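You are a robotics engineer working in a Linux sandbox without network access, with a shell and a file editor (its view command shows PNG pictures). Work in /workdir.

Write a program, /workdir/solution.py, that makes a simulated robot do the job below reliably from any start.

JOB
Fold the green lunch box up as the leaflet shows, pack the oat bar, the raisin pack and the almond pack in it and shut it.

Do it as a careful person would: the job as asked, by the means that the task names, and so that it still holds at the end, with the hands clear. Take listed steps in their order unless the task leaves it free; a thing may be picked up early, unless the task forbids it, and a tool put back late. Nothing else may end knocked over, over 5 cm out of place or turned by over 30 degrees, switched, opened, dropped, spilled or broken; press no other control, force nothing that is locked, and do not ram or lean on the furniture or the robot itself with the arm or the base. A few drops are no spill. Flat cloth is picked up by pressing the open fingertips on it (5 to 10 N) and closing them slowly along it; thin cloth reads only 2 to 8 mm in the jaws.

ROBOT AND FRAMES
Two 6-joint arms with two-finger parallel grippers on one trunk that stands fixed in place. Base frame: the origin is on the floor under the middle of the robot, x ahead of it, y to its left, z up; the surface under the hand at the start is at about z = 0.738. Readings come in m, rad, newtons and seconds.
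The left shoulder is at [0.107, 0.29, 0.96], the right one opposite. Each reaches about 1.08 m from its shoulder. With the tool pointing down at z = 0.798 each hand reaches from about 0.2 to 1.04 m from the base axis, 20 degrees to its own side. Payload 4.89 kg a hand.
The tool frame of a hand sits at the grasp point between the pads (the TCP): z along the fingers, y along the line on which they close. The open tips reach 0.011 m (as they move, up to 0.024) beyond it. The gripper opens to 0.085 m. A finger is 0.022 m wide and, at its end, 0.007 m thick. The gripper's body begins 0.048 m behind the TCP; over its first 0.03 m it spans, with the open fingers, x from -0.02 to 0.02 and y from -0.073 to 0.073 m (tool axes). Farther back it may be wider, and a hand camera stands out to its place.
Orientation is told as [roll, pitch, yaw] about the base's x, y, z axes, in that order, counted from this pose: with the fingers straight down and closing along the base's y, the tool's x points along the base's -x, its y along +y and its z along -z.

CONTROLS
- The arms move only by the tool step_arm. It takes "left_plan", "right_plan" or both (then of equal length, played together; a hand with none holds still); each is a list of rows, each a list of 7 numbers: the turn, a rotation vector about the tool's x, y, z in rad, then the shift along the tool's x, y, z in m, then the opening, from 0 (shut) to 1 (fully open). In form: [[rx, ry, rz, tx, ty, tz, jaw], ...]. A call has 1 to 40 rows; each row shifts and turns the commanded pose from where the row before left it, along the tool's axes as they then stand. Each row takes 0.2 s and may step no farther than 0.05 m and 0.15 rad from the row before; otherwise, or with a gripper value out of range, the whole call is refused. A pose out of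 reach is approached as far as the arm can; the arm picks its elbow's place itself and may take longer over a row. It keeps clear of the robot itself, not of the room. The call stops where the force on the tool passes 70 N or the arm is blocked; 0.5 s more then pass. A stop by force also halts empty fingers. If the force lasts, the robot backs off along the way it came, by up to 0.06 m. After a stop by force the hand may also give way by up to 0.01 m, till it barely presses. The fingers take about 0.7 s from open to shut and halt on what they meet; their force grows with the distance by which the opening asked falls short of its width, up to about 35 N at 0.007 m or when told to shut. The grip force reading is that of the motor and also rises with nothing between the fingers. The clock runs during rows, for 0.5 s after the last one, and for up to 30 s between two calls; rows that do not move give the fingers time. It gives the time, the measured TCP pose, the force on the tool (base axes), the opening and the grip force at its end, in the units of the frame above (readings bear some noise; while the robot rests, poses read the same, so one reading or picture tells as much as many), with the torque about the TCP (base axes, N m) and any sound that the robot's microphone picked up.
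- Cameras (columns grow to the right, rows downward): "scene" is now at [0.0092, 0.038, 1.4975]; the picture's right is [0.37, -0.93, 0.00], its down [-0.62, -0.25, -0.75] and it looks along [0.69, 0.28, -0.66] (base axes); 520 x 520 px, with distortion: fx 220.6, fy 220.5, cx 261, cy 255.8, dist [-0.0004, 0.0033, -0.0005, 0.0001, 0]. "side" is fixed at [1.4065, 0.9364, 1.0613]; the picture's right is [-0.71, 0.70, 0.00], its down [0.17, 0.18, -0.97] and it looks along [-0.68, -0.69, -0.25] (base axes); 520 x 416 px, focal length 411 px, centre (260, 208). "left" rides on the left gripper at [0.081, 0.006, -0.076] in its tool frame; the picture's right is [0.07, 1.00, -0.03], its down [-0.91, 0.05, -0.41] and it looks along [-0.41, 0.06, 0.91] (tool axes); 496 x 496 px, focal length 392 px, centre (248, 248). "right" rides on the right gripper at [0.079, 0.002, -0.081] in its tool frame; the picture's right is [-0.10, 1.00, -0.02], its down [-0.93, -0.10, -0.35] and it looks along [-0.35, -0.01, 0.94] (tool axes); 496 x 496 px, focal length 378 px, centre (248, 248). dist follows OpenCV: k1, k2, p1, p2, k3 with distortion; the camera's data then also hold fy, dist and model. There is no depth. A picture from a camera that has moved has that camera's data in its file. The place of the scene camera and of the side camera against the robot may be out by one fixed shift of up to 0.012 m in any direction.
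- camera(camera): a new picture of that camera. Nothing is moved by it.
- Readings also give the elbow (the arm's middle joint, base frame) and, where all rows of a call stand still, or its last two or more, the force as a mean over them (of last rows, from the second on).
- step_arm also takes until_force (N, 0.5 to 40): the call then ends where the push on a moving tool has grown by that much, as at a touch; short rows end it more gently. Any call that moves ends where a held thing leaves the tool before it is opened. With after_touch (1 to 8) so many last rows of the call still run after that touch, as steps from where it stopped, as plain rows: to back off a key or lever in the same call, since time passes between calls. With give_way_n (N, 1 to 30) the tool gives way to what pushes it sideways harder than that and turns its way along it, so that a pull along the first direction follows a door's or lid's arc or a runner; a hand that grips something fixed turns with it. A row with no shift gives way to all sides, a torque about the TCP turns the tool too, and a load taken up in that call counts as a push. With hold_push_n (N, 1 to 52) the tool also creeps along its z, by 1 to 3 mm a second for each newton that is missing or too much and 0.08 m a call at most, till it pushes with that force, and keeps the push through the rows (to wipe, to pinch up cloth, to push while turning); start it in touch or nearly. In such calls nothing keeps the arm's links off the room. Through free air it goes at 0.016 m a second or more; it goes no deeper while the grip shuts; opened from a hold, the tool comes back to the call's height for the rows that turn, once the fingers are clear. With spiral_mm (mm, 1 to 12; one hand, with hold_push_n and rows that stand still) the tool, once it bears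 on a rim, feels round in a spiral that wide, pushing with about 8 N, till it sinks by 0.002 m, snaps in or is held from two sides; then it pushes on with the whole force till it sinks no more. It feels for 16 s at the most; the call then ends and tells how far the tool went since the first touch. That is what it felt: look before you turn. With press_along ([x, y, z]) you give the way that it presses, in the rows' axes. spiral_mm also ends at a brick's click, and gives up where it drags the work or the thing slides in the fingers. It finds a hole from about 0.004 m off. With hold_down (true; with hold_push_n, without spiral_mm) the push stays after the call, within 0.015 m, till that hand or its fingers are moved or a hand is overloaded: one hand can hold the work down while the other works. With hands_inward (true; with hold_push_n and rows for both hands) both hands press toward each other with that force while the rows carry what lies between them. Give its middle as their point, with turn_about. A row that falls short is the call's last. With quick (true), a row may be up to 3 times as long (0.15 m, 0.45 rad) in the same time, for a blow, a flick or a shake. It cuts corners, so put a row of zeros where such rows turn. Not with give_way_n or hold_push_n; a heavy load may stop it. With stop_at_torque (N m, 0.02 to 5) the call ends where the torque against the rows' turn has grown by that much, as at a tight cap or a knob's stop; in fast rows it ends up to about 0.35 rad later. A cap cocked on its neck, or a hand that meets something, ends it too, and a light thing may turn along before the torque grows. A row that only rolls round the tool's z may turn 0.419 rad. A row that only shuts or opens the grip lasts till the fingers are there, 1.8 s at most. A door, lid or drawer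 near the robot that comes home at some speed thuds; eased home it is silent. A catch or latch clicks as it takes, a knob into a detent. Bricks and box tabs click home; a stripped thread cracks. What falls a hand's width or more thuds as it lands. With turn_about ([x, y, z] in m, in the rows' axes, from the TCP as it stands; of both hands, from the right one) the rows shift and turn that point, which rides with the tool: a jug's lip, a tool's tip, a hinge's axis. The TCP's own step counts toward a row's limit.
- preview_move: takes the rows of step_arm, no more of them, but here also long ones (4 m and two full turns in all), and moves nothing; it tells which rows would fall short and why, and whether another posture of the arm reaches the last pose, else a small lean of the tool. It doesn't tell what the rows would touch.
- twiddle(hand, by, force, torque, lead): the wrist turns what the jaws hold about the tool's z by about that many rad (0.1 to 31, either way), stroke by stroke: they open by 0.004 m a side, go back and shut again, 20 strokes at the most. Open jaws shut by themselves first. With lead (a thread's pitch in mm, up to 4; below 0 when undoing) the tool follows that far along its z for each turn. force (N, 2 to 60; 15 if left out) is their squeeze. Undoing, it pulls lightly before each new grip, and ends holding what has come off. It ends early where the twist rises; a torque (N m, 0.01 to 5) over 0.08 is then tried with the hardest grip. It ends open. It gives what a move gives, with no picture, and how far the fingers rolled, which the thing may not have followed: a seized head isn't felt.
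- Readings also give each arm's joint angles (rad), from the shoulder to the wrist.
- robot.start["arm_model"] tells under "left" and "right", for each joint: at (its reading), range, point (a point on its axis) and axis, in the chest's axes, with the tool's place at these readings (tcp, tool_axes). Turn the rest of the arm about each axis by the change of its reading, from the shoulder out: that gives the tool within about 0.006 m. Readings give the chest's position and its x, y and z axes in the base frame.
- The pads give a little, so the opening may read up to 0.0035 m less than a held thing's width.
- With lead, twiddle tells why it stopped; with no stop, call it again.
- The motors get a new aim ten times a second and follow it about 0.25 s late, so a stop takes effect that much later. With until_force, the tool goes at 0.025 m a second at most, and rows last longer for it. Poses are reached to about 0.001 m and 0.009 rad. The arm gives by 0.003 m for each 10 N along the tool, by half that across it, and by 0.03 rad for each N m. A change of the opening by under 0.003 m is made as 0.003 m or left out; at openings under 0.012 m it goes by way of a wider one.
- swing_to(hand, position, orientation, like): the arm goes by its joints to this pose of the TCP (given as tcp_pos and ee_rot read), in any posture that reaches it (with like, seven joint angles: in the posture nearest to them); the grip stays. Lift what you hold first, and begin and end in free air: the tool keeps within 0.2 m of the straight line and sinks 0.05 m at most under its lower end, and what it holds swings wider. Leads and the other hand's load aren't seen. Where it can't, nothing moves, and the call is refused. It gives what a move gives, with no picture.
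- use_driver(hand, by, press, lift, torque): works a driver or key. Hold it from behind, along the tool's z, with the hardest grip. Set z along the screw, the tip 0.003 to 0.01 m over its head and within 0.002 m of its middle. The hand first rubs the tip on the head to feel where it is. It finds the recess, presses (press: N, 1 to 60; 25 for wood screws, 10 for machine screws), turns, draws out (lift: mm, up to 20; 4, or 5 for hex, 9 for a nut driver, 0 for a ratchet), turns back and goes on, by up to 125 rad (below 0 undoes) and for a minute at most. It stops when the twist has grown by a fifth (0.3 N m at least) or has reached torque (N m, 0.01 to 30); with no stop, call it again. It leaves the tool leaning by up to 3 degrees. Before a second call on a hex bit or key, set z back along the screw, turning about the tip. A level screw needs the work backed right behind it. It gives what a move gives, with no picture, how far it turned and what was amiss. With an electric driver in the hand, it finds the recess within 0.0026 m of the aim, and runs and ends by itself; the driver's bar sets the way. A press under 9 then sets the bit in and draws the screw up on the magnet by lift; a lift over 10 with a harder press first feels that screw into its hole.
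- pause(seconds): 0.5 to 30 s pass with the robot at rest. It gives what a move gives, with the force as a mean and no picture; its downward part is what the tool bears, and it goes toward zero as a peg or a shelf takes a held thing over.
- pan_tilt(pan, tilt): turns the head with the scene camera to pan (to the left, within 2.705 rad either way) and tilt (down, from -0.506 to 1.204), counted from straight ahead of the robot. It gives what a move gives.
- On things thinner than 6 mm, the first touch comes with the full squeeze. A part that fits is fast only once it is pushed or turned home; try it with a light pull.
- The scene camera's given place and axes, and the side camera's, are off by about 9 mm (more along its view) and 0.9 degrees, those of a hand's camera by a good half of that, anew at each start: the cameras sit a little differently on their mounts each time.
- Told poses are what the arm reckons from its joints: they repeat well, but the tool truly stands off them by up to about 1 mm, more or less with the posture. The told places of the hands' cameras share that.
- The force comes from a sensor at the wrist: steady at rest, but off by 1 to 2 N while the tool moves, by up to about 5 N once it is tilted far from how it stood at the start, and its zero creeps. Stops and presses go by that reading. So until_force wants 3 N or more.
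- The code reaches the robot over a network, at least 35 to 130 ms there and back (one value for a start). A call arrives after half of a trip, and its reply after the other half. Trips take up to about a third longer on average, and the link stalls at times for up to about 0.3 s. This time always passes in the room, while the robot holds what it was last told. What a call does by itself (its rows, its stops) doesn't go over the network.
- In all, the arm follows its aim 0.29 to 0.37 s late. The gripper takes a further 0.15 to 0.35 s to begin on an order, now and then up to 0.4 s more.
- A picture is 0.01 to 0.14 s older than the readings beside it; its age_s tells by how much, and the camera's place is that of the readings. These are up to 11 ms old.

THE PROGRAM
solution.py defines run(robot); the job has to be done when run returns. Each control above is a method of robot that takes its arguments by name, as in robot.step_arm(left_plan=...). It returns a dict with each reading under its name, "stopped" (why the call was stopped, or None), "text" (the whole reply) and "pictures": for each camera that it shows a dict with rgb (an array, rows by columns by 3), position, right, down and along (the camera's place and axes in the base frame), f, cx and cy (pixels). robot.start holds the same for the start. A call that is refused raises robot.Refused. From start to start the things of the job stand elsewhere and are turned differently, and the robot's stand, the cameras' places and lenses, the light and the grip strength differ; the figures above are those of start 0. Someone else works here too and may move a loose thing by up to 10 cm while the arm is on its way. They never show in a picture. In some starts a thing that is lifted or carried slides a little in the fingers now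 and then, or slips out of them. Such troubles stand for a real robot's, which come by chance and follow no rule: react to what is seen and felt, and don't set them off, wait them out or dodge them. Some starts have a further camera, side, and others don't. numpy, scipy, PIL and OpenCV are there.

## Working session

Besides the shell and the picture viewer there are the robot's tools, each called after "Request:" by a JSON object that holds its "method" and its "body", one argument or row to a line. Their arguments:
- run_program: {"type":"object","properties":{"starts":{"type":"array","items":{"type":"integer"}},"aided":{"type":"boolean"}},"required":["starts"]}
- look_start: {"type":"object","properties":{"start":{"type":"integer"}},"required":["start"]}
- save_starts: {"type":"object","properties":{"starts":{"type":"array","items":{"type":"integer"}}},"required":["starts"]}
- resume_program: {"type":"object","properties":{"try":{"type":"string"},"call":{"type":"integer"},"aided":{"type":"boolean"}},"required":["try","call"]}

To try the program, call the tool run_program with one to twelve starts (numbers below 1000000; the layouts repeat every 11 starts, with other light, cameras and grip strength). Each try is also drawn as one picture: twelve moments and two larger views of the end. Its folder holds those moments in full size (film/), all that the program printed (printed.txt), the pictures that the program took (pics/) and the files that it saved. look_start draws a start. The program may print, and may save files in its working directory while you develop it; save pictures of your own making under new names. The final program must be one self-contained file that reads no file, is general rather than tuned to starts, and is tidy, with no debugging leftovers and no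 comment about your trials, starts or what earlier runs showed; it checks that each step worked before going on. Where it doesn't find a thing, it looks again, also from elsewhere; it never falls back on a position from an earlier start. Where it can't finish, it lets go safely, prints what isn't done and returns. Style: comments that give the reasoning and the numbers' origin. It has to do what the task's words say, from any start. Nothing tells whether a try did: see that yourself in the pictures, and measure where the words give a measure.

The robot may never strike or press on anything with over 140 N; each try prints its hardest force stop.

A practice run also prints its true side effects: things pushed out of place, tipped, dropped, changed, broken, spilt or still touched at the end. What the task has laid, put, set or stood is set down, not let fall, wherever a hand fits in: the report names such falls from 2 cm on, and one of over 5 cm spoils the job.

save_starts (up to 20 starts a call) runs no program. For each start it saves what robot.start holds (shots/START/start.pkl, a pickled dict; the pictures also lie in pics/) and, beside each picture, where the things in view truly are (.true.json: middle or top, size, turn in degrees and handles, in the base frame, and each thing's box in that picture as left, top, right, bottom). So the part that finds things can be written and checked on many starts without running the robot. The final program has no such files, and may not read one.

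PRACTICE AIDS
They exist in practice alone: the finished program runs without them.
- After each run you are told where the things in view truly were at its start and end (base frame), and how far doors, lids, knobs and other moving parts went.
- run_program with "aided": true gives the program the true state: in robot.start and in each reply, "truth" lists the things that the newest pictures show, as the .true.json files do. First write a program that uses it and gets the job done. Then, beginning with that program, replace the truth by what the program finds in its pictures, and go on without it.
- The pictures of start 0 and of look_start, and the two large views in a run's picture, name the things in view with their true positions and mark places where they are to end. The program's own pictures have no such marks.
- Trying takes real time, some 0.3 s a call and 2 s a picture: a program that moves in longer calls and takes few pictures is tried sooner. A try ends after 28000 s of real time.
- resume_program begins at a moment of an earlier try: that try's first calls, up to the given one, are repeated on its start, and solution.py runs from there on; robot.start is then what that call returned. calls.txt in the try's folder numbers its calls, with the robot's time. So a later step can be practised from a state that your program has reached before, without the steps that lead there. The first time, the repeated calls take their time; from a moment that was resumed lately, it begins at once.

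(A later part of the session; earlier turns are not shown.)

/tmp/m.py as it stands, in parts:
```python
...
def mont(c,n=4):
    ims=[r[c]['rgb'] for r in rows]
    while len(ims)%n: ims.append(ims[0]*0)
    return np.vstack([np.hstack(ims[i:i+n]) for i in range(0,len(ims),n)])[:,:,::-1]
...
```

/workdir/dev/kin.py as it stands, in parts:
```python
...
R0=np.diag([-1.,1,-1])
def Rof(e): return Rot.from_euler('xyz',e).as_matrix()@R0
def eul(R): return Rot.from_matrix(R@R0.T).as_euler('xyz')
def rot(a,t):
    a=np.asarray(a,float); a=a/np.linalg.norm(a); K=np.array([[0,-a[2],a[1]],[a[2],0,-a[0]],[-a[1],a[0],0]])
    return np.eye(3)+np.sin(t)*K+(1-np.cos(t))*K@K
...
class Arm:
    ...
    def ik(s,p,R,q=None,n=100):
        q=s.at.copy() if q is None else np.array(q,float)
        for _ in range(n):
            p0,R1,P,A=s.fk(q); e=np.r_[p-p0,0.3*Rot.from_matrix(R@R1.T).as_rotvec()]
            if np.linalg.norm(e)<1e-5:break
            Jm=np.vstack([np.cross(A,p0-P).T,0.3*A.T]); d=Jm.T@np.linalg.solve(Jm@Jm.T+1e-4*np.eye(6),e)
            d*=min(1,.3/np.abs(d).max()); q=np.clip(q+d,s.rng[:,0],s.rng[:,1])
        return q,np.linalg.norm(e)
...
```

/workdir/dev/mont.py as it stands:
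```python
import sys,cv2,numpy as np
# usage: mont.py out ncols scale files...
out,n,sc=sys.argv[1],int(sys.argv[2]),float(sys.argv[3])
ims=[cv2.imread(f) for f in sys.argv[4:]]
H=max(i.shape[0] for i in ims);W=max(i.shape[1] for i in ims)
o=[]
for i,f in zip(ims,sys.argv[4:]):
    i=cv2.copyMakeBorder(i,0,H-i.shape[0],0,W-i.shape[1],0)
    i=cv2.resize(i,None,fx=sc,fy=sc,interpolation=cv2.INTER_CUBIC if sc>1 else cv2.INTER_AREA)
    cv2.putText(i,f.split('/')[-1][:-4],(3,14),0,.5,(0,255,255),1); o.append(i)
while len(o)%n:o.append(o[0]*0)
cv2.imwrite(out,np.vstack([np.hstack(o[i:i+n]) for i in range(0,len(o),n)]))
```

```bash
cd /workdir; cat > dev/lay.py <<'E'
import json,pickle,numpy as np,os
def truth(s):
    d=pickle.load(open(f'/workdir/shots/{s}/start.pkl','rb'))
    th={}
    for c in d['pictures']:
        for t in json.load(open(f'/workdir/shots/{s}/pics/000_{c}.true.json'))['things']: th[t['name']]=t
    return d,th
if __name__=='__main__':
  for s in sorted(map(int,os.listdir('/workdir/shots')),key=lambda s:(s%11,s)):
    d,th=truth(s); b=th['green lunch box']; a=np.radians(b['yaw']); R=np.array([[np.cos(a),np.sin(a)],[-np.sin(a),np.cos(a)]])
    o=f"{s} {b['centre']} {b['yaw']} {b['size'][0]}"
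    for n,t in th.items():
        if 'size' in t and not n.startswith('green'):
            c=np.array(t['centre'][:2]); l=R@(c-b['centre'][:2]); r=min(np.hypot(c[0]-.06,c[1]-y) for y in(.42,-.42))
            o+=f" | {n[:7]} {l[0]:.2f},{l[1]:.2f} r{r:.2f}"
    print(o)
E
python3 dev/lay.py
```

```text
0 [0.788, 0.311, 0.739] -148.0 0.181 | oat bar -0.30,0.12 r1.04 | raisin  0.32,0.11 r0.63 | almond  -0.30,-0.11 r0.94
11 [0.788, 0.311, 0.739] -148.0 0.181 | oat bar -0.30,0.12 r1.04 | raisin  0.32,0.11 r0.63 | almond  -0.30,-0.11 r0.94
22 [0.788, 0.311, 0.739] -148.0 0.181 | oat bar -0.30,0.12 r1.04 | raisin  0.32,0.11 r0.63 | almond  -0.30,-0.11 r0.94
1 [0.736, 0.367, 0.738] -155.0 0.181 | oat bar -0.28,-0.23 r0.88 | raisin  -0.27,-0.00 r0.92 | almond  0.37,0.10 r0.49
12 [0.736, 0.367, 0.738] -155.0 0.181 | oat bar -0.28,-0.23 r0.88 | raisin  -0.27,-0.00 r0.92 | almond  0.37,0.10 r0.49
23 [0.736, 0.367, 0.738] -155.0 0.181 | oat bar -0.28,-0.23 r0.88 | raisin  -0.27,-0.00 r0.92 | almond  0.37,0.10 r0.49
2 [0.748, -0.289, 0.735] 14.0 0.181 | oat bar -0.22,0.12 r0.49 | raisin  0.26,-0.11 r0.97 | almond  -0.27,0.03 r0.43 | leaflet 0.30,0.31 r0.97
13 [0.748, -0.289, 0.735] 14.0 0.181 | oat bar -0.22,0.12 r0.49 | raisin  0.26,-0.11 r0.97 | almond  -0.27,0.03 r0.43 | leaflet 0.30,0.31 r0.97
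24 [0.748, -0.289, 0.735] 14.0 0.181 | oat bar -0.22,0.12 r0.49 | raisin  0.26,-0.11 r0.97 | almond  -0.27,0.03 r0.43 | leaflet 0.30,0.31 r0.97
3 [0.76, -0.322, 0.737] -3.0 0.181 | oat bar -0.20,0.27 r0.64 | raisin  -0.28,0.17 r0.52 | almond  0.36,-0.04 r1.06 | leaflet 0.08,0.45 r0.86
14 [0.76, -0.322, 0.737] -3.0 0.181 | oat bar -0.20,0.27 r0.64 | raisin  -0.28,0.17 r0.52 | almond  0.36,-0.04 r1.06 | leaflet 0.08,0.45 r0.86
25 [0.76, -0.322, 0.737] -3.0 0.181 | oat bar -0.20,0.27 r0.64 | raisin  -0.28,0.17 r0.52 | almond  0.36,-0.04 r1.06 | leaflet 0.08,0.45 r0.86
4 [0.739, 0.381, 0.739] -141.0 0.181 | oat bar 0.25,0.12 r0.63 | raisin  -0.35,0.13 r1.04 | almond  -0.21,-0.09 r0.80
15 [0.739, 0.381, 0.739] -141.0 0.181 | oat bar 0.25,0.12 r0.63 | raisin  -0.35,0.13 r1.04 | almond  -0.21,-0.09 r0.80
26 [0.739, 0.381, 0.739] -141.0 0.181 | oat bar 0.25,0.12 r0.63 | raisin  -0.35,0.13 r1.04 | almond  -0.21,-0.09 r0.80 | gas car 0.26,0.54 r0.85
5 [0.795, 0.272, 0.738] -157.0 0.181 | oat bar -0.28,-0.13 r0.95 | raisin  -0.29,0.05 r1.02 | almond  0.31,0.08 r0.59
16 [0.795, 0.272, 0.738] -157.0 0.181 | oat bar -0.28,-0.13 r0.95 | raisin  -0.29,0.05 r1.02 | almond  0.31,0.08 r0.59
27 [0.795, 0.272, 0.738] -157.0 0.181 | oat bar -0.28,-0.13 r0.95 | raisin  -0.29,0.05 r1.02 | almond  0.31,0.08 r0.59
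6 [0.747, 0.312, 0.736] -113.0 0.181 | oat bar 0.29,0.05 r0.74 | raisin  -0.18,0.32 r1.06 | almond  -0.32,0.05 r0.87
17 [0.747, 0.312, 0.736] -113.0 0.181 | oat bar 0.29,0.05 r0.74 | raisin  -0.18,0.32 r1.06 | almond  -0.32,0.05 r0.87
28 [0.747, 0.312, 0.736] -113.0 0.181 | oat bar 0.29,0.05 r0.74 | raisin  -0.18,0.32 r1.06 | almond  -0.32,0.05 r0.87
7 [0.779, 0.307, 0.749] -112.0 0.181 | oat bar -0.24,0.16 r0.96 | raisin  0.43,0.07 r0.69 | almond  -0.18,0.23 r1.00
18 [0.779, 0.307, 0.749] -112.0 0.181 | oat bar -0.24,0.16 r0.96 | raisin  0.43,0.07 r0.69 | almond  -0.18,0.23 r1.00
29 [0.779, 0.307, 0.749] -112.0 0.181 | oat bar -0.24,0.16 r0.96 | raisin  0.43,0.07 r0.69 | almond  -0.18,0.23 r1.00
8 [0.769, 0.359, 0.732] -143.0 0.181 | oat bar 0.27,0.15 r0.67 | raisin  -0.27,0.10 r0.99 | almond  -0.25,-0.18 r0.84 | bagged  0.37,0.43 r0.71
19 [0.768, 0.36, 0.732] -143.0 0.181 | oat bar 0.27,0.15 r0.67 | raisin  -0.27,0.10 r0.99 | almond  -0.25,-0.18 r0.84 | bagged  0.37,0.44 r0.71
30 [0.769, 0.359, 0.732] -143.0 0.181 | oat bar 0.27,0.15 r0.67 | raisin  -0.27,0.10 r0.99 | almond  -0.25,-0.18 r0.84 | bagged  0.37,0.43 r0.71
9 [0.783, 0.165, 0.736] -157.0 0.181 | oat bar -0.21,0.11 r1.00 | raisin  0.28,0.06 r0.65 | almond  -0.29,-0.04 r0.98
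20 [0.783, 0.165, 0.736] -157.0 0.181 | oat bar -0.21,0.11 r1.00 | raisin  0.28,0.06 r0.65 | almond  -0.29,-0.04 r0.98
10 [0.734, 0.398, 0.741] -106.0 0.181 | oat bar -0.23,0.11 r0.86 | raisin  -0.20,0.34 r1.06 | almond  0.36,-0.05 r0.63
21 [0.734, 0.398, 0.741] -106.0 0.181 | oat bar -0.23,0.11 r0.86 | raisin  -0.20,0.34 r1.06 | almond  0.36,-0.05 r0.63
```

```bash
cd /workdir; sed '/^if __name__/,$d' dev/kin.py > solution.py; cat >> solution.py <<'E'
def run(robot):
    s=robot.start
    def campose(h,pos,target,up):
        p=s['pictures'][h]; R=Rof(s[h+'_ee_rot'])
        C=R.T@np.array([p['right'],p['down'],p['along']]).T; c=R.T@(p['position']-np.array(s[h+'_tcp_pos']))
        a=np.array(target)-pos; a/=np.linalg.norm(a); r=np.cross(a,up); r/=np.linalg.norm(r); d=np.cross(a,r)
        Rt=Rot.from_matrix(np.array([r,d,a]).T@C.T).as_matrix()
        return np.array(pos)-Rt@c,Rt
    def look(h,pos,target,up):
        p,R=campose(h,np.array(pos),target,np.array(up,float))
        q,e=Arm(s,h).ik(p,R); print(q.round(2),round(e,4))
        try:
            r=robot.swing_to(hand=h,position=list(p),orientation=list(eul(R)))
        except robot.Refused as e: print('refused',e);return
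        r=robot.camera(camera=h)
    n=np.array([np.sin(.227),-np.cos(.227),0.6]); n/=np.linalg.norm(n)
    L=np.array([0.868,0.11,0.868]); u=np.array([np.cos(.227),np.sin(.227),0])
    robot.swing_to(hand='left',position=[0.5,0.4,1.1],orientation=[0,0,0])
    look('right',L+0.40*n,L,[0,0,1])
    for dx in(-.12,0,.12):
      for dz in (-.06,.06):
        o=u*dx+np.array([0,.6*dz,dz])
        look('right',L+o+0.18*n,L+o-[0,0,.01],[0,0,1])
E
```

```text
(no output)
```

Request:
{"method": "run_program", "body": {
  "starts": [3],
  "aided": true
}}

```text
start 3: the program ran to its end; ended at 6 s after 10 calls; force stops 0; side effects: none; picture: runs/005_start3/film.png
truly, at the start (base frame, m): green lunch box middle [0.76, -0.322, 0.737], turned -3.0 degrees; oat bar middle [0.578, -0.046, 0.744], turned 111.0 degrees; green lunch box inside top [0.761, -0.318, 0.739], turned -3.0 degrees; raisin pack middle [0.494, -0.141, 0.744], turned -176.0 degrees; almond pack middle [1.115, -0.377, 0.744], turned 0.0 degrees; green lunch box left front ear middle [0.646, -0.397, 0.737], turned to 0.0 degrees (shut 90.0, open 0.0); green lunch box left lid wing middle [0.669, -0.155, 0.737], turned to 0.0 degrees (shut 90.0, open 0.0); green lunch box left inner wall middle [0.581, -0.313, 0.737], turned to -0.0 degrees (shut 90.0, open 0.0); green lunch box left wall top middle [0.611, -0.315, 0.737], turned to -0.0 degrees (shut 90.0, open 0.0); green lunch box front wall middle [0.757, -0.403, 0.737], turned to -0.0 degrees (shut 90.0, open 0.0); green lunch box left outer wall middle [0.642, -0.316, 0.737], turned to 0.0 degrees (shut 90.0, open 0.0); green lunch box tuck flap middle [0.772, -0.084, 0.737], turned to 0.0 degrees (shut 90.0, open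 0.0); green lunch box left back ear middle [0.653, -0.236, 0.737], turned to 0.0 degrees (shut 90.0, open 0.0); green lunch box lid middle [0.768, -0.16, 0.737], turned to 0.0 degrees (shut 90.0, open 0.0); leaflet middle [0.868, 0.122, 0.868], turned 13.0 degrees; green lunch box right front ear middle [0.868, -0.407, 0.737], turned to 0.0 degrees (shut 90.0, open 0.0)
truly, at the end (base frame, m): green lunch box middle [0.76, -0.322, 0.737], turned -3.0 degrees; oat bar middle [0.578, -0.046, 0.744], turned 111.0 degrees; green lunch box inside top [0.761, -0.318, 0.739], turned -3.0 degrees; raisin pack middle [0.494, -0.141, 0.744], turned -176.0 degrees; almond pack middle [1.115, -0.377, 0.744], turned 0.0 degrees; leaflet middle [0.868, 0.122, 0.868], turned 13.0 degrees; green lunch box tuck flap middle [0.772, -0.084, 0.737], turned to 0.0 degrees (shut 90.0, open 0.0); green lunch box lid middle [0.768, -0.16, 0.737], turned to 0.0 degrees (shut 90.0, open 0.0); green lunch box right lid wing middle [0.868, -0.164, 0.737], turned to 0.0 degrees (shut 90.0, open 0.0); green lunch box left lid wing middle [0.669, -0.155, 0.737], turned to 0.0 degrees (shut 90.0, open 0.0); green lunch box back wall middle [0.764, -0.24, 0.737], turned to -0.0 degrees (shut 90.0, open 0.0); green lunch box right back ear middle [0.875, -0.247, 0.737], turned to -0.0 degrees (shut 90.0, open 0.0); green lunch box left back ear middle [0.653, -0.236, 0.737], turned to 0.0 degrees (shut 90.0, open 0.0); green lunch box right outer wall middle [0.879, -0.327, 0.737], turned to 0.0 degrees (shut 90.0, open 0.0); green lunch box left outer wall middle [0.642, -0.316, 0.737], turned to 0.0 degrees (shut 90.0, open 0.0); green lunch box right wall top middle [0.91, -0.329, 0.737],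 turned to -0.0 degrees (shut 90.0, open 0.0)
truly, parts that move: green lunch box left front ear turns from 90 (shut) to 0 (open) degrees: 0 at the start, 0 to 0 on the way, 0 at the end; green lunch box left lid wing turns from 90 (shut) to 0 (open) degrees: 0 at the start, 0 to 0 on the way, 0 at the end; green lunch box left inner wall turns from 90 (shut) to 0 (open) degrees: -0 at the start, -0 to -0 on the way, -0 at the end; green lunch box left wall top turns from 90 (shut) to 0 (open) degrees: -0 at the start, -0 to -0 on the way, -0 at the end; green lunch box front wall turns from 90 (shut) to 0 (open) degrees: -0 at the start, -0 to -0 on the way, -0 at the end; green lunch box left outer wall turns from 90 (shut) to 0 (open) degrees: 0 at the start, 0 to 0 on the way, 0 at the end; green lunch box tuck flap turns from 90 (shut) to 0 (open) degrees: 0 at the start, 0 to 0 on the way, 0 at the end; green lunch box left back ear turns from 90 (shut) to 0 (open) degrees: 0 at the start, 0 to 0 on the way, 0 at the end
[-0.14  1.95  0.03 -1.15  0.26  0.06] 0.6125
refused it found no way there; nothing moved
[0.03 1.2  0.89 0.87 0.18 0.28] 0.0
[0.12 1.03 0.94 1.08 0.1  0.61] 0.0
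[0.05 1.73 0.03 0.54 0.15 0.54] 0.1448
refused it found no way there; nothing moved
[0.13 1.56 0.03 0.91 0.08 0.94] 0.0733
refused it found no way there; nothing moved
[0.07 1.95 0.03 0.95 0.11 1.24] 0.4151
refused it found no way there; nothing moved
[0.14 1.93 0.03 1.38 0.07 1.71] 0.4563
refused it found no way there; nothing moved
```

```bash
cd /workdir; python3 - <<'E'
s=open('solution.py').read()
i=s.index("    look('right',L+0.40*n")
s=s[:i]+'''    a=Arm(s,'right')
    for dx,dz,D in[(0,0,.42),(0,-.06,.19),(0,.05,.19),(.12,-.06,.2),(.12,.05,.2)]:
        o=L+u*dx+np.array([0,.6*dz,dz])
        done=False
        for k in np.arange(0,1.5,.1):
            m=n-k*u; m/=np.linalg.norm(m)
            for up in ([0,0,1],[1,0,.5],[-1,0,.5]):
                p,R=campose('right',o+D*m,o,np.array(up,float)); q,e=a.ik(p,R)
                if e<1e-4 and q[2]>.3 and not done:
                    look('right',o+D*m,o,up);done=True
'''
open('solution.py','w').write(s)
E
```

```text
(no output)
```

Request:
{"method": "run_program", "body": {
  "starts": [3],
  "aided": true
}}

```text
start 3: the program ran to its end; ended at 18 s after 11 calls; force stops 0; side effects: none; picture: runs/006_start3/film.png
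truly, at the start (base frame, m): green lunch box middle [0.76, -0.322, 0.737], turned -3.0 degrees; oat bar middle [0.578, -0.046, 0.744], turned 111.0 degrees; green lunch box inside top [0.761, -0.318, 0.739], turned -3.0 degrees; raisin pack middle [0.494, -0.141, 0.744], turned -176.0 degrees; almond pack middle [1.115, -0.377, 0.744], turned 0.0 degrees; green lunch box left front ear middle [0.646, -0.397, 0.737], turned to 0.0 degrees (shut 90.0, open 0.0); green lunch box left lid wing middle [0.669, -0.155, 0.737], turned to 0.0 degrees (shut 90.0, open 0.0); green lunch box left inner wall middle [0.581, -0.313, 0.737], turned to -0.0 degrees (shut 90.0, open 0.0); green lunch box left wall top middle [0.611, -0.315, 0.737], turned to -0.0 degrees (shut 90.0, open 0.0); green lunch box front wall middle [0.757, -0.403, 0.737], turned to -0.0 degrees (shut 90.0, open 0.0); green lunch box left outer wall middle [0.642, -0.316, 0.737], turned to 0.0 degrees (shut 90.0, open 0.0); green lunch box tuck flap middle [0.772, -0.084, 0.737], turned to 0.0 degrees (shut 90.0, open 0.0); green lunch box left back ear middle [0.653, -0.236, 0.737], turned to 0.0 degrees (shut 90.0, open 0.0); green lunch box lid middle [0.768, -0.16, 0.737], turned to 0.0 degrees (shut 90.0, open 0.0); leaflet middle [0.868, 0.122, 0.868], turned 13.0 degrees; green lunch box right front ear middle [0.868, -0.407, 0.737], turned to 0.0 degrees (shut 90.0, open 0.0)
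truly, at the end (base frame, m): green lunch box middle [0.76, -0.322, 0.737], turned -3.0 degrees; oat bar middle [0.578, -0.046, 0.744], turned 111.0 degrees; green lunch box inside top [0.761, -0.318, 0.739], turned -3.0 degrees; raisin pack middle [0.494, -0.141, 0.744], turned -176.0 degrees; almond pack middle [1.115, -0.377, 0.744], turned 0.0 degrees; leaflet middle [0.868, 0.122, 0.868], turned 13.0 degrees; green lunch box tuck flap middle [0.772, -0.084, 0.737], turned to 0.0 degrees (shut 90.0, open 0.0); green lunch box right lid wing middle [0.868, -0.164, 0.737], turned to 0.0 degrees (shut 90.0, open 0.0); green lunch box lid middle [0.768, -0.16, 0.737], turned to 0.0 degrees (shut 90.0, open 0.0); green lunch box right back ear middle [0.875, -0.247, 0.737], turned to -0.0 degrees (shut 90.0, open 0.0); green lunch box left lid wing middle [0.669, -0.155, 0.737], turned to 0.0 degrees (shut 90.0, open 0.0); green lunch box back wall middle [0.764, -0.24, 0.737], turned to -0.0 degrees (shut 90.0, open 0.0)
truly, parts that move: green lunch box left front ear turns from 90 (shut) to 0 (open) degrees: 0 at the start, 0 to 0 on the way, 0 at the end; green lunch box left lid wing turns from 90 (shut) to 0 (open) degrees: 0 at the start, 0 to 0 on the way, 0 at the end; green lunch box left inner wall turns from 90 (shut) to 0 (open) degrees: -0 at the start, -0 to -0 on the way, -0 at the end; green lunch box left wall top turns from 90 (shut) to 0 (open) degrees: -0 at the start, -0 to -0 on the way, -0 at the end; green lunch box front wall turns from 90 (shut) to 0 (open) degrees: -0 at the start, -0 to -0 on the way, -0 at the end; green lunch box left outer wall turns from 90 (shut) to 0 (open) degrees: 0 at the start, 0 to 0 on the way, 0 at the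 end; green lunch box tuck flap turns from 90 (shut) to 0 (open) degrees: 0 at the start, 0 to 0 on the way, 0 at the end; green lunch box left back ear turns from 90 (shut) to 0 (open) degrees: 0 at the start, 0 to 0 on the way, 0 at the end
[-0.13  0.88  1.18  2.55  0.4   3.05] 0.0
[ 0.04  1.33  0.62  0.43 -0.19 -0.02] 0.0
[ 0.29  1.07  1.32  3.74  1.07 -2.44] 0.0
[ 0.18  1.42  0.83  3.59  0.97 -2.47] 0.0
[ 0.27  1.3   0.78  3.42  1.05 -2.45] 0.0
```

```bash
cd /workdir; R=$(ls -d runs/* | tail -1); python3 dev/mont.py /tmp/a.png 3 1.1 $(ls runs/005_start3/pics/*right.png $R/pics/*right.png | grep -v 000_)
```

```text
(no output)
```

View /tmp/a.png

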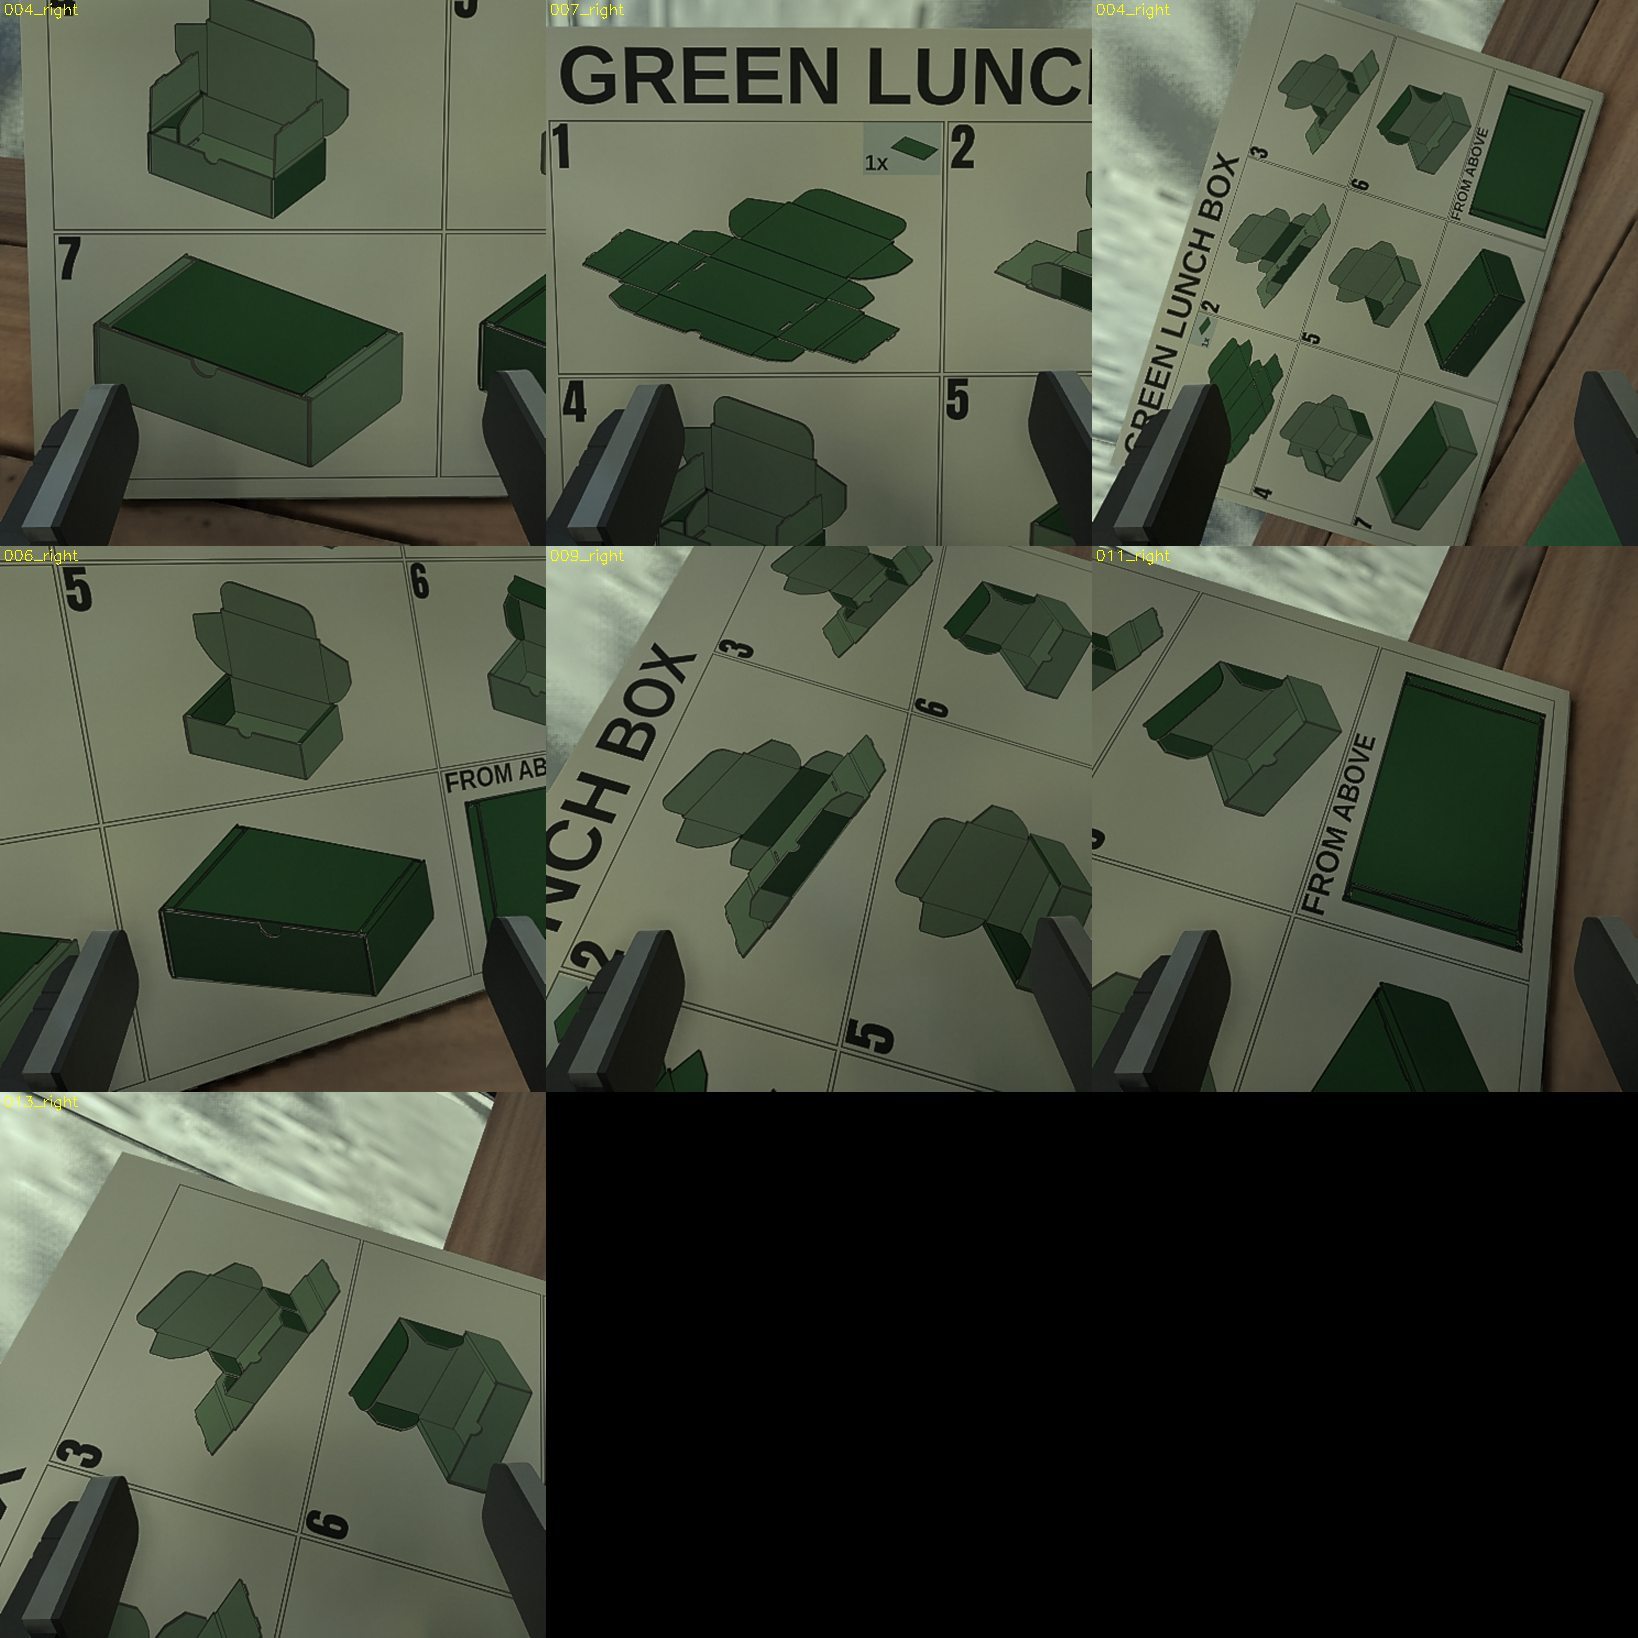

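```bash
cd /workdir; cat > /tmp/r.py <<'E'
import sys; sys.path.insert(0,'dev')
from lay import *
import cv2,collections
acc=collections.defaultdict(list)
for s in range(11):
    d,th=truth(s); b=th['green lunch box']; a=np.radians(b['yaw']); R=np.array([[np.cos(a),np.sin(a)],[-np.sin(a),np.cos(a)]])
    for n,t in th.items():
        if 'pivot' in t:
            v=np.r_[R@(np.array(t['pivot'][:2])-b['centre'][:2]),R@(np.array(t['centre'][:2])-b['centre'][:2]),t['pivot'][2]-b['foot_top_z'][0],b['foot_top_z'][1]-b['foot_top_z'][0]]
            if 'left' in n: v[[0,2]]*=-1
            acc[n[16:].replace('left ','').replace('right ','')].append(v)
for n,v in acc.items(): print(n,len(v),(np.mean(v,0)*1000).round(1))
a=np.radians(-3); 
xs=np.arange(-.22,.22,.00033); ys=np.arange(.28,-.13,-.00033); X,Y=np.meshgrid(xs,ys)
P=np.stack([.76+X*np.cos(a)-Y*np.sin(a),-.322+X*np.sin(a)+Y*np.cos(a),X*0+.739],-1)
f='runs/002_start3/pics/002_right'; c=json.load(open(f+'.json')); im=cv2.imread(f+'.png'); D=P-c['position']; z=D@c['along']
o=cv2.remap(im,(D@c['right']/z*c['f']+c['cx']-.5).astype('f'),(D@c['down']/z*c['f']+c['cy']-.5).astype('f'),cv2.INTER_CUBIC)
o=np.clip(o*1.6,0,255).astype('u1')
m=(o[...,1].astype(int)-o[...,2]>12).astype('u1')
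cs,_=cv2.findContours(m,cv2.RETR_LIST,cv2.CHAIN_APPROX_NONE)
for c in cs:
    if cv2.contourArea(c)>200:
        p=cv2.approxPolyDP(c,3,True)[:,0]; print([(round(xs[i]*1e3),round(ys[j]*1e3)) for i,j in p])
cv2.imwrite('/tmp/a.png',cv2.resize(o,None,fx=.7,fy=.7))
E
python3 /tmp/r.py
```

```text
front ear 18 [ 87.6 -82.3 111.1 -80.1   1.1   3. ]
inner wall 12 [152.5  -0.2 179.7  -0.3   1.4   3. ]
wall top 13 [ 1.459e+02 -1.000e-01  1.493e+02 -3.000e-01  1.400e+00  3.000e+00]
front wall 10 [  0.1 -54.2  -0.1 -81.3   1.4   3. ]
outer wall 15 [ 9.070e+01 -1.000e-01  1.186e+02 -1.000e-01  1.300e+00  3.000e+00]
back ear 12 [ 87.7  82.2 111.2  80.    1.3   3. ]
lid wing 10 [ 79.8 159.6  99.9 162.    1.2   3. ]
lid 4 [  0.9 109.    0.8 161.7   1.3   3. ]
tuck flap 3 [  0.6 213.6   1.1 238.    1.    3. ]
back wall 3 [ 0.3 53.6  0.5 81.6  1.3  3. ]
[(124, -127), (124, -129), (131, -130), (132, -129), (134, -130), (133, -127), (139, -128), (135, -126), (130, -126), (127, -129), (126, -128), (128, -127), (125, -125)]
[(-80, -26), (-78, -28), (-78, -46), (-80, -47), (-82, -44), (-82, -28)]
[(90, -26), (91, -41), (89, -46), (88, -44), (88, -28)]
[(89, 31), (90, 30), (89, 11), (87, 16)]
[(-81, 31), (-78, 30), (-78, 12), (-79, 10), (-82, 12)]
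[(64, 253), (55, 255), (-47, 255), (-58, 253), (-65, 248), (-70, 241), (-72, 230), (-72, 208), (-77, 205), (-78, 199), (-122, 182), (-122, 150), (-119, 142), (-106, 123), (-97, 113), (-79, 103), (-87, 99), (-109, 97), (-134, 83), (-134, 56), (-131, 48), (-141, 47), (-146, 43), (-174, 42), (-202, 39), (-202, 31), (-204, 29), (-203, 17), (-204, 18), (-205, 15), (-202, 8), (-202, -26), (-204, -29), (-204, -39), (-204, -36), (-203, -44), (-204, -45), (-204, -42), (-202, -48), (-202, -57), (-144, -60), (-142, -64), (-132, -65), (-131, -66), (-134, -75), (-133, -100), (-107, -115), (-85, -116), (-82, -118), (-7, -118), (-1, -109), (5, -107), (11, -109), (16, -116), (18, -118), (92, -117), (93, -116), (91, -98), (92, -95), (142, -79), (143, -71), (140, -66), (141, -64), (150, -63), (154, -59), (182, -58), (211, -55), (211, -47), (213, -44), (212, -37), (214, -42), (214, -32), (211, -22), (211, 10), (213, 14), (212, 14), (211, 21), (213, 21), (213, 15), (213, 27), (210, 40), (206, 42), (153, 44), (150, 48), (139, 49), (142, 57), (141, 84), (117, 98), (94, 99), (86, 104), (98, 109), (105, 114), (123, 137), (129, 149), (129, 182), (125, 185), (84, 200), (83, 206), (80, 207), (78, 209), (77, 240), (73, 246)]
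```

View /tmp/a.png

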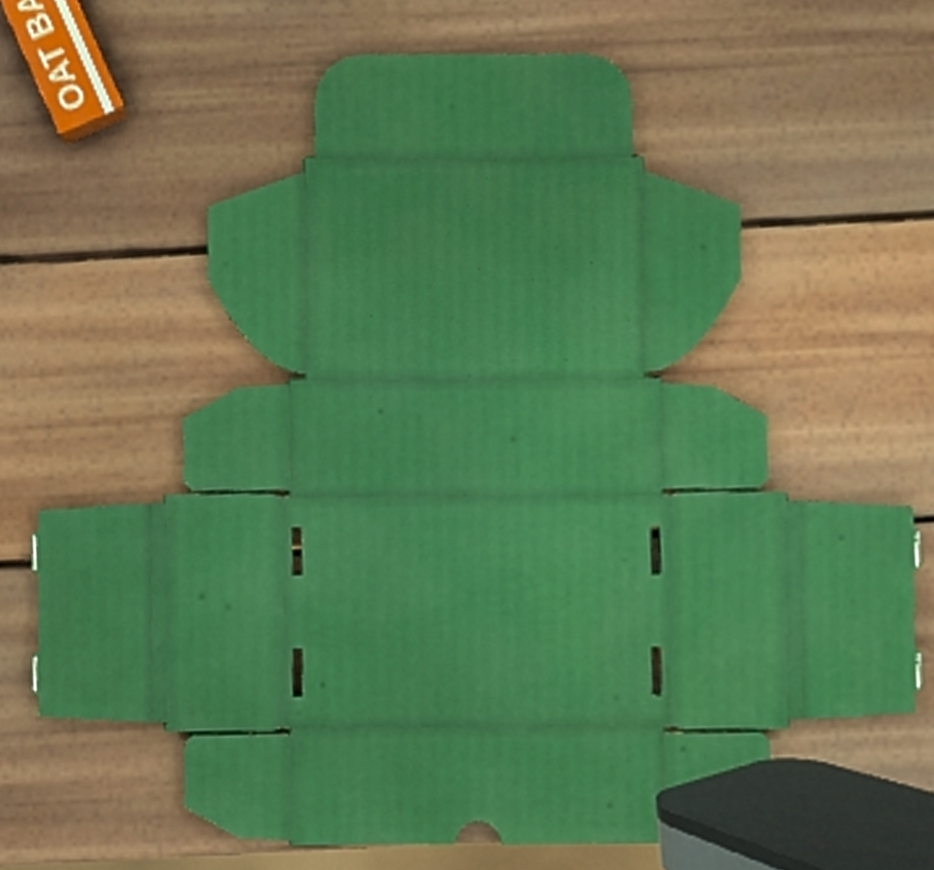

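```bash
cd /workdir; cat > /tmp/r.py <<'E'
import sys; sys.path.insert(0,'dev')
from lay import *
import cv2
ims=[]
for s in range(11):
    d,th=truth(s); b=th['green lunch box']; k=.004
    xs=np.arange(1.6,.1,-k); ys=np.arange(.85,-.75,-k); Y,X=np.meshgrid(ys,xs)
    P=np.stack([X,Y,X*0+b['centre'][2]],-1); c=d['pictures']['scene']; D=P-c['position']; z=D@c['along']
    o=cv2.remap(c['rgb'][...,::-1].copy(),(D@c['right']/z*c['f']+c['cx']-.5).astype('f'),(D@c['down']/z*c['f']+c['cy']-.5).astype('f'),cv2.INTER_CUBIC)
    for y in(.42,-.42): cv2.circle(o,(int((.85-y)/k),int((1.6-.06)/k)),int(.9/k),(0,255,255),1)
    cv2.drawMarker(o,(int(.85/k),int(1./k)),(0,0,255))
    cv2.putText(o,str(s),(3,20),0,.7,(0,0,255),2); ims.append(o)
ims.append(o*0)
cv2.imwrite('/tmp/a.png',np.vstack([np.hstack(ims[i:i+4]) for i in (0,4,8)]))
E
python3 /tmp/r.py
```

```text
(no output)
```

View /tmp/a.png

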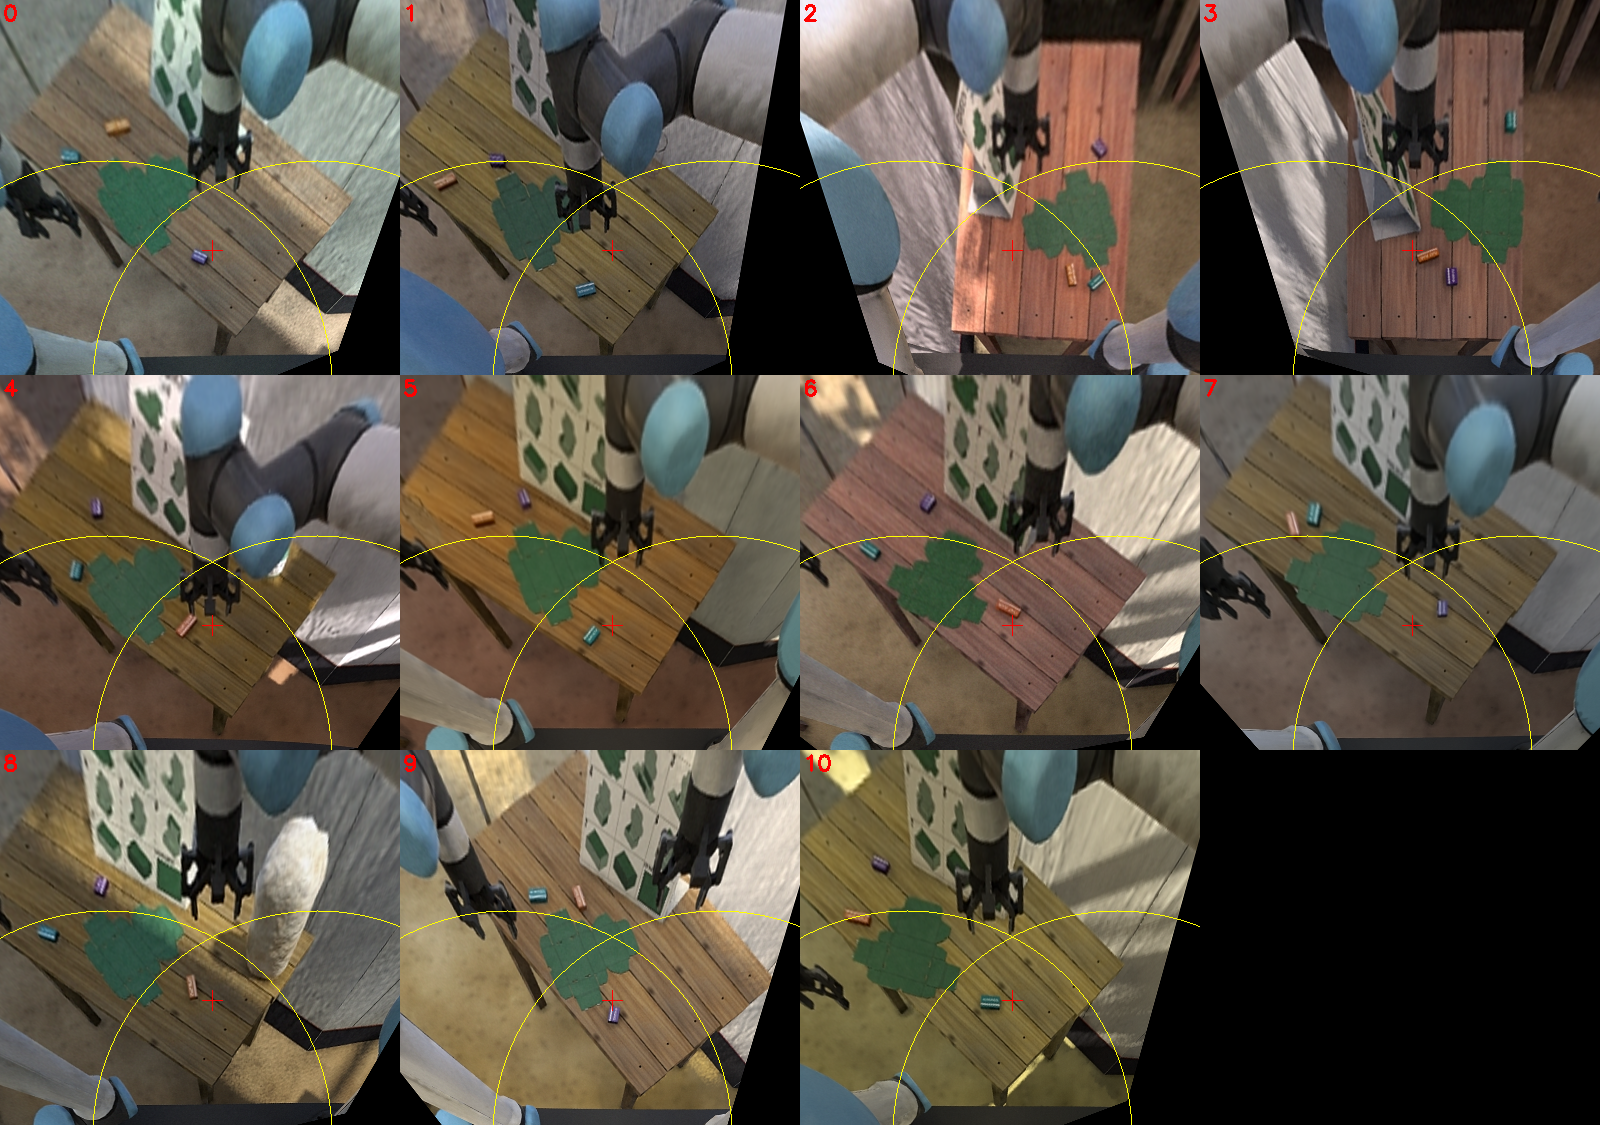

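```bash
cd /workdir
sed '/^if __name__/,$d' dev/kin.py > dev/xlib.py; cat >> dev/xlib.py <<'E'
np.set_printoptions(precision=1,suppress=True,linewidth=200)
LOG=[]
def log(*a):
    open('log.txt','a').write(' '.join(str(x) for x in a)+'\n')
def unit(v): v=np.array(v,float); return v/np.linalg.norm(v)
def frame(z,x):
    z=unit(z); x=np.array(x,float); x=unit(x-z*(x@z)); return np.array([x,np.cross(z,x),z]).T
def Rz(a): return rot([0,0,1],a)
rad=np.radians
class X:
    def __init__(s,robot):
        s.rb=robot; s.r=robot.start; s.T={}; s.cmd={}; s.jaw={}
        s.note(s.r)
        if 'left_tcp_pos' not in s.r: s.r=robot.pause(seconds=.5); s.note(s.r)
        for h in('left','right'): s.sync(h); s.jaw[h]=min(1,max(0,s.r[h+'_gripper_width']/.085)); s.jaw[h]*=s.jaw[h]>.03
    def note(s,r):
        t=r.get('truth')
        if isinstance(t,dict): t=t['things']
        s.new=[x['name'] for x in t or []]
        for x in t or []: s.T[x['name']]=x
    def pose(s,h): return np.array(s.r[h+'_tcp_pos']),Rof(s.r[h+'_ee_rot'])
    def sync(s,h): s.cmd[h]=s.pose(h)
    def cam(s,*cs):
        n=set()
        for c in cs: r=s.rb.camera(camera=c); s.note(r); n|=set(s.new)
        s.new=n; return r['pictures'][c]
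    def box(s):
        b=s.T['green lunch box']; s.o=np.array([*b['centre'][:2],b['foot_top_z'][0]]); s.B=Rz(rad(b['yaw']))
    def W(s,p): return s.o+s.B@(np.array(p,float)/1000)
    def L(s,p): return s.B.T@(np.array(p)-s.o)*1000
    def state(s,tag=''):
        b=s.T['green lunch box']
        log(tag,'t',s.r['time'],b['centre'],b['yaw'],b['tilt'],' '.join(''.join(w[0] for w in n[16:].split())+'=%.0f'%s.T[n]['now'] for n in sorted(s.new) if 'now' in s.T[n]))
    def hs(s,h,tag=''):
        log('  ',tag,h,s.L(s.pose(h)[0]),'cmd',s.L(s.cmd[h][0]),'F',s.B.T@np.array(s.r[h+'_force']),'w',s.r[h+'_gripper_width'],s.r['stopped'] or '')
    def swing(s,h,p,R):
        s.r=s.rb.swing_to(hand=h,position=list(p),orientation=list(eul(R))); s.note(s.r); s.cmd[h]=(np.array(p),R)
    def go(s,left=None,right=None,step=.03,turn=.14,**kw):
        "waypoints (p,R,jaw); lists of equal length move together"
        plan={h:(w if isinstance(w,list) else [w]) for h,w in(('left',left),('right',right)) if w is not None}
        rows={h:[] for h in plan}; cur={h:s.cmd[h] for h in plan}; jaw=dict(s.jaw)
        for k in range(max(map(len,plan.values()))):
            seg={}
            for h,w in plan.items():
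                w=w[min(k,len(w)-1)]; p0,R0_=cur[h]; p=p0 if w[0] is None else np.array(w[0]); R=R0_ if w[1] is None else w[1]
                seg[h]=(p0,R0_,p-p0,Rot.from_matrix(R0_.T@R).as_rotvec(),jaw[h],w[2] if len(w)>2 else jaw[h]); cur[h]=(p,R); jaw[h]=seg[h][5]
            n=int(max(max(np.ceil(np.linalg.norm(g[2])/step),np.ceil(np.linalg.norm(g[3])/turn),1) for g in seg.values()))
            for h,(p0,Ra,d,w,j0,j1) in seg.items():
                for i in range(1,n+1): rows[h].append((p0+d*i/n,Ra@Rot.from_rotvec(w*i/n).as_matrix(),j1))
        N=len(next(iter(rows.values())))
        for a in range(0,N,40):
            arg={}
            for h in plan:
                p0,Ra=s.cmd[h]; o=[]
                for p,R,j in rows[h][a:a+40]:
                    o.append([*map(float,Rot.from_matrix(Ra.T@R).as_rotvec()),*map(float,Ra.T@(p-p0)),float(j)]); p0,Ra=p,R
                arg[h+'_plan']=o; s.cmd[h]=(p0,Ra); s.jaw[h]=j
            s.r=s.rb.step_arm(**arg,**kw); s.note(s.r)
            extra=[l for l in s.r['text'].split('\n') if not l.startswith(('left_','right_','chest','head','time'))]
            if extra: log('   >>',s.r['time'],extra)
            if s.r['stopped']:
                for h in plan: s.sync(h)
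                break
        return s.r
E
cat > dev/mk.sh <<'E'
#!/bin/bash
# experiment = xlib + stdin
cat > /workdir/dev/exp.py; cat /workdir/dev/xlib.py /workdir/dev/exp.py > /workdir/solution.py
E
cat > dev/lg.sh <<'E'
#!/bin/bash
R=$(ls -d /workdir/runs/* | sort -V | tail -1); echo $R; cat $(find $R -name log.txt)
E
chmod +x dev/*.sh; dev/mk.sh <<'E'
def run(robot):
    x=X(robot); x.box(); x.state()
    D=x.B@frame([0,0,-1],[0,-1,0])
    x.go(right=([0.45,-0.35,1.0],R0,0),left=(x.W([0,20,60]),D,1)); x.hs('left'); log(x.r.keys())
    x.go(left=(x.W([0,20,20]),D)); x.hs('left')
    x.go(left=(x.W([0,20,5]),D),until_force=4,step=.001); x.hs('left')
    for i in range(3):
        x.go(left=[(None,None)]*3); x.hs('left','still')
    for i in range(3):
        x.go(left=[(x.cmd['left'][0]-[0,0,.0005],None)]*3); x.hs('left','down')
    p,R=x.cmd['left']; B2=Rz(rad(-90))
    x.go(left=(np.r_[.66,.12,p[2]],B2@x.B.T@R),step=.01,turn=.05); x.hs('left'); x.state('dragged')
    x.go(left=(x.cmd['left'][0]+[0,0,.06],None,0)); x.state()
    x.cam('scene'); x.state('scene'); x.cam('side'); x.state('side'); x.cam('left'); x.state('left'); x.box()
    D=x.B@frame([0,0,-1],[0,-1,0])
    x.go(left=(x.W([0,0,32]),D)); x.hs('left'); x.state()
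    x.go(left=(x.W([0,0,15]),D),until_force=4,step=.001); x.hs('left')
    for i in range(4):
        x.go(left=[(x.cmd['left'][0]-[0,0,.0005],None)]*3); x.hs('left','down')
    x.go(left=[(x.W([0,0,40]),D),(x.W([170,-100,40]),D),(x.W([170,-100,28]),D)])
    x.go(left=(x.W([170,-100,15]),D),until_force=4,step=.001); x.hs('left')
    for i in range(4):
        x.go(left=[(x.cmd['left'][0]-[0,0,.0005],None)]*3); x.hs('left','down')
    for i in range(8):
        x.go(left=[(x.cmd['left'][0]+[0,0,.0005],None)]*3); x.hs('left','up')
    x.go(left=(x.W([0,0,100]),D))
E
```

```text
(no output)
```

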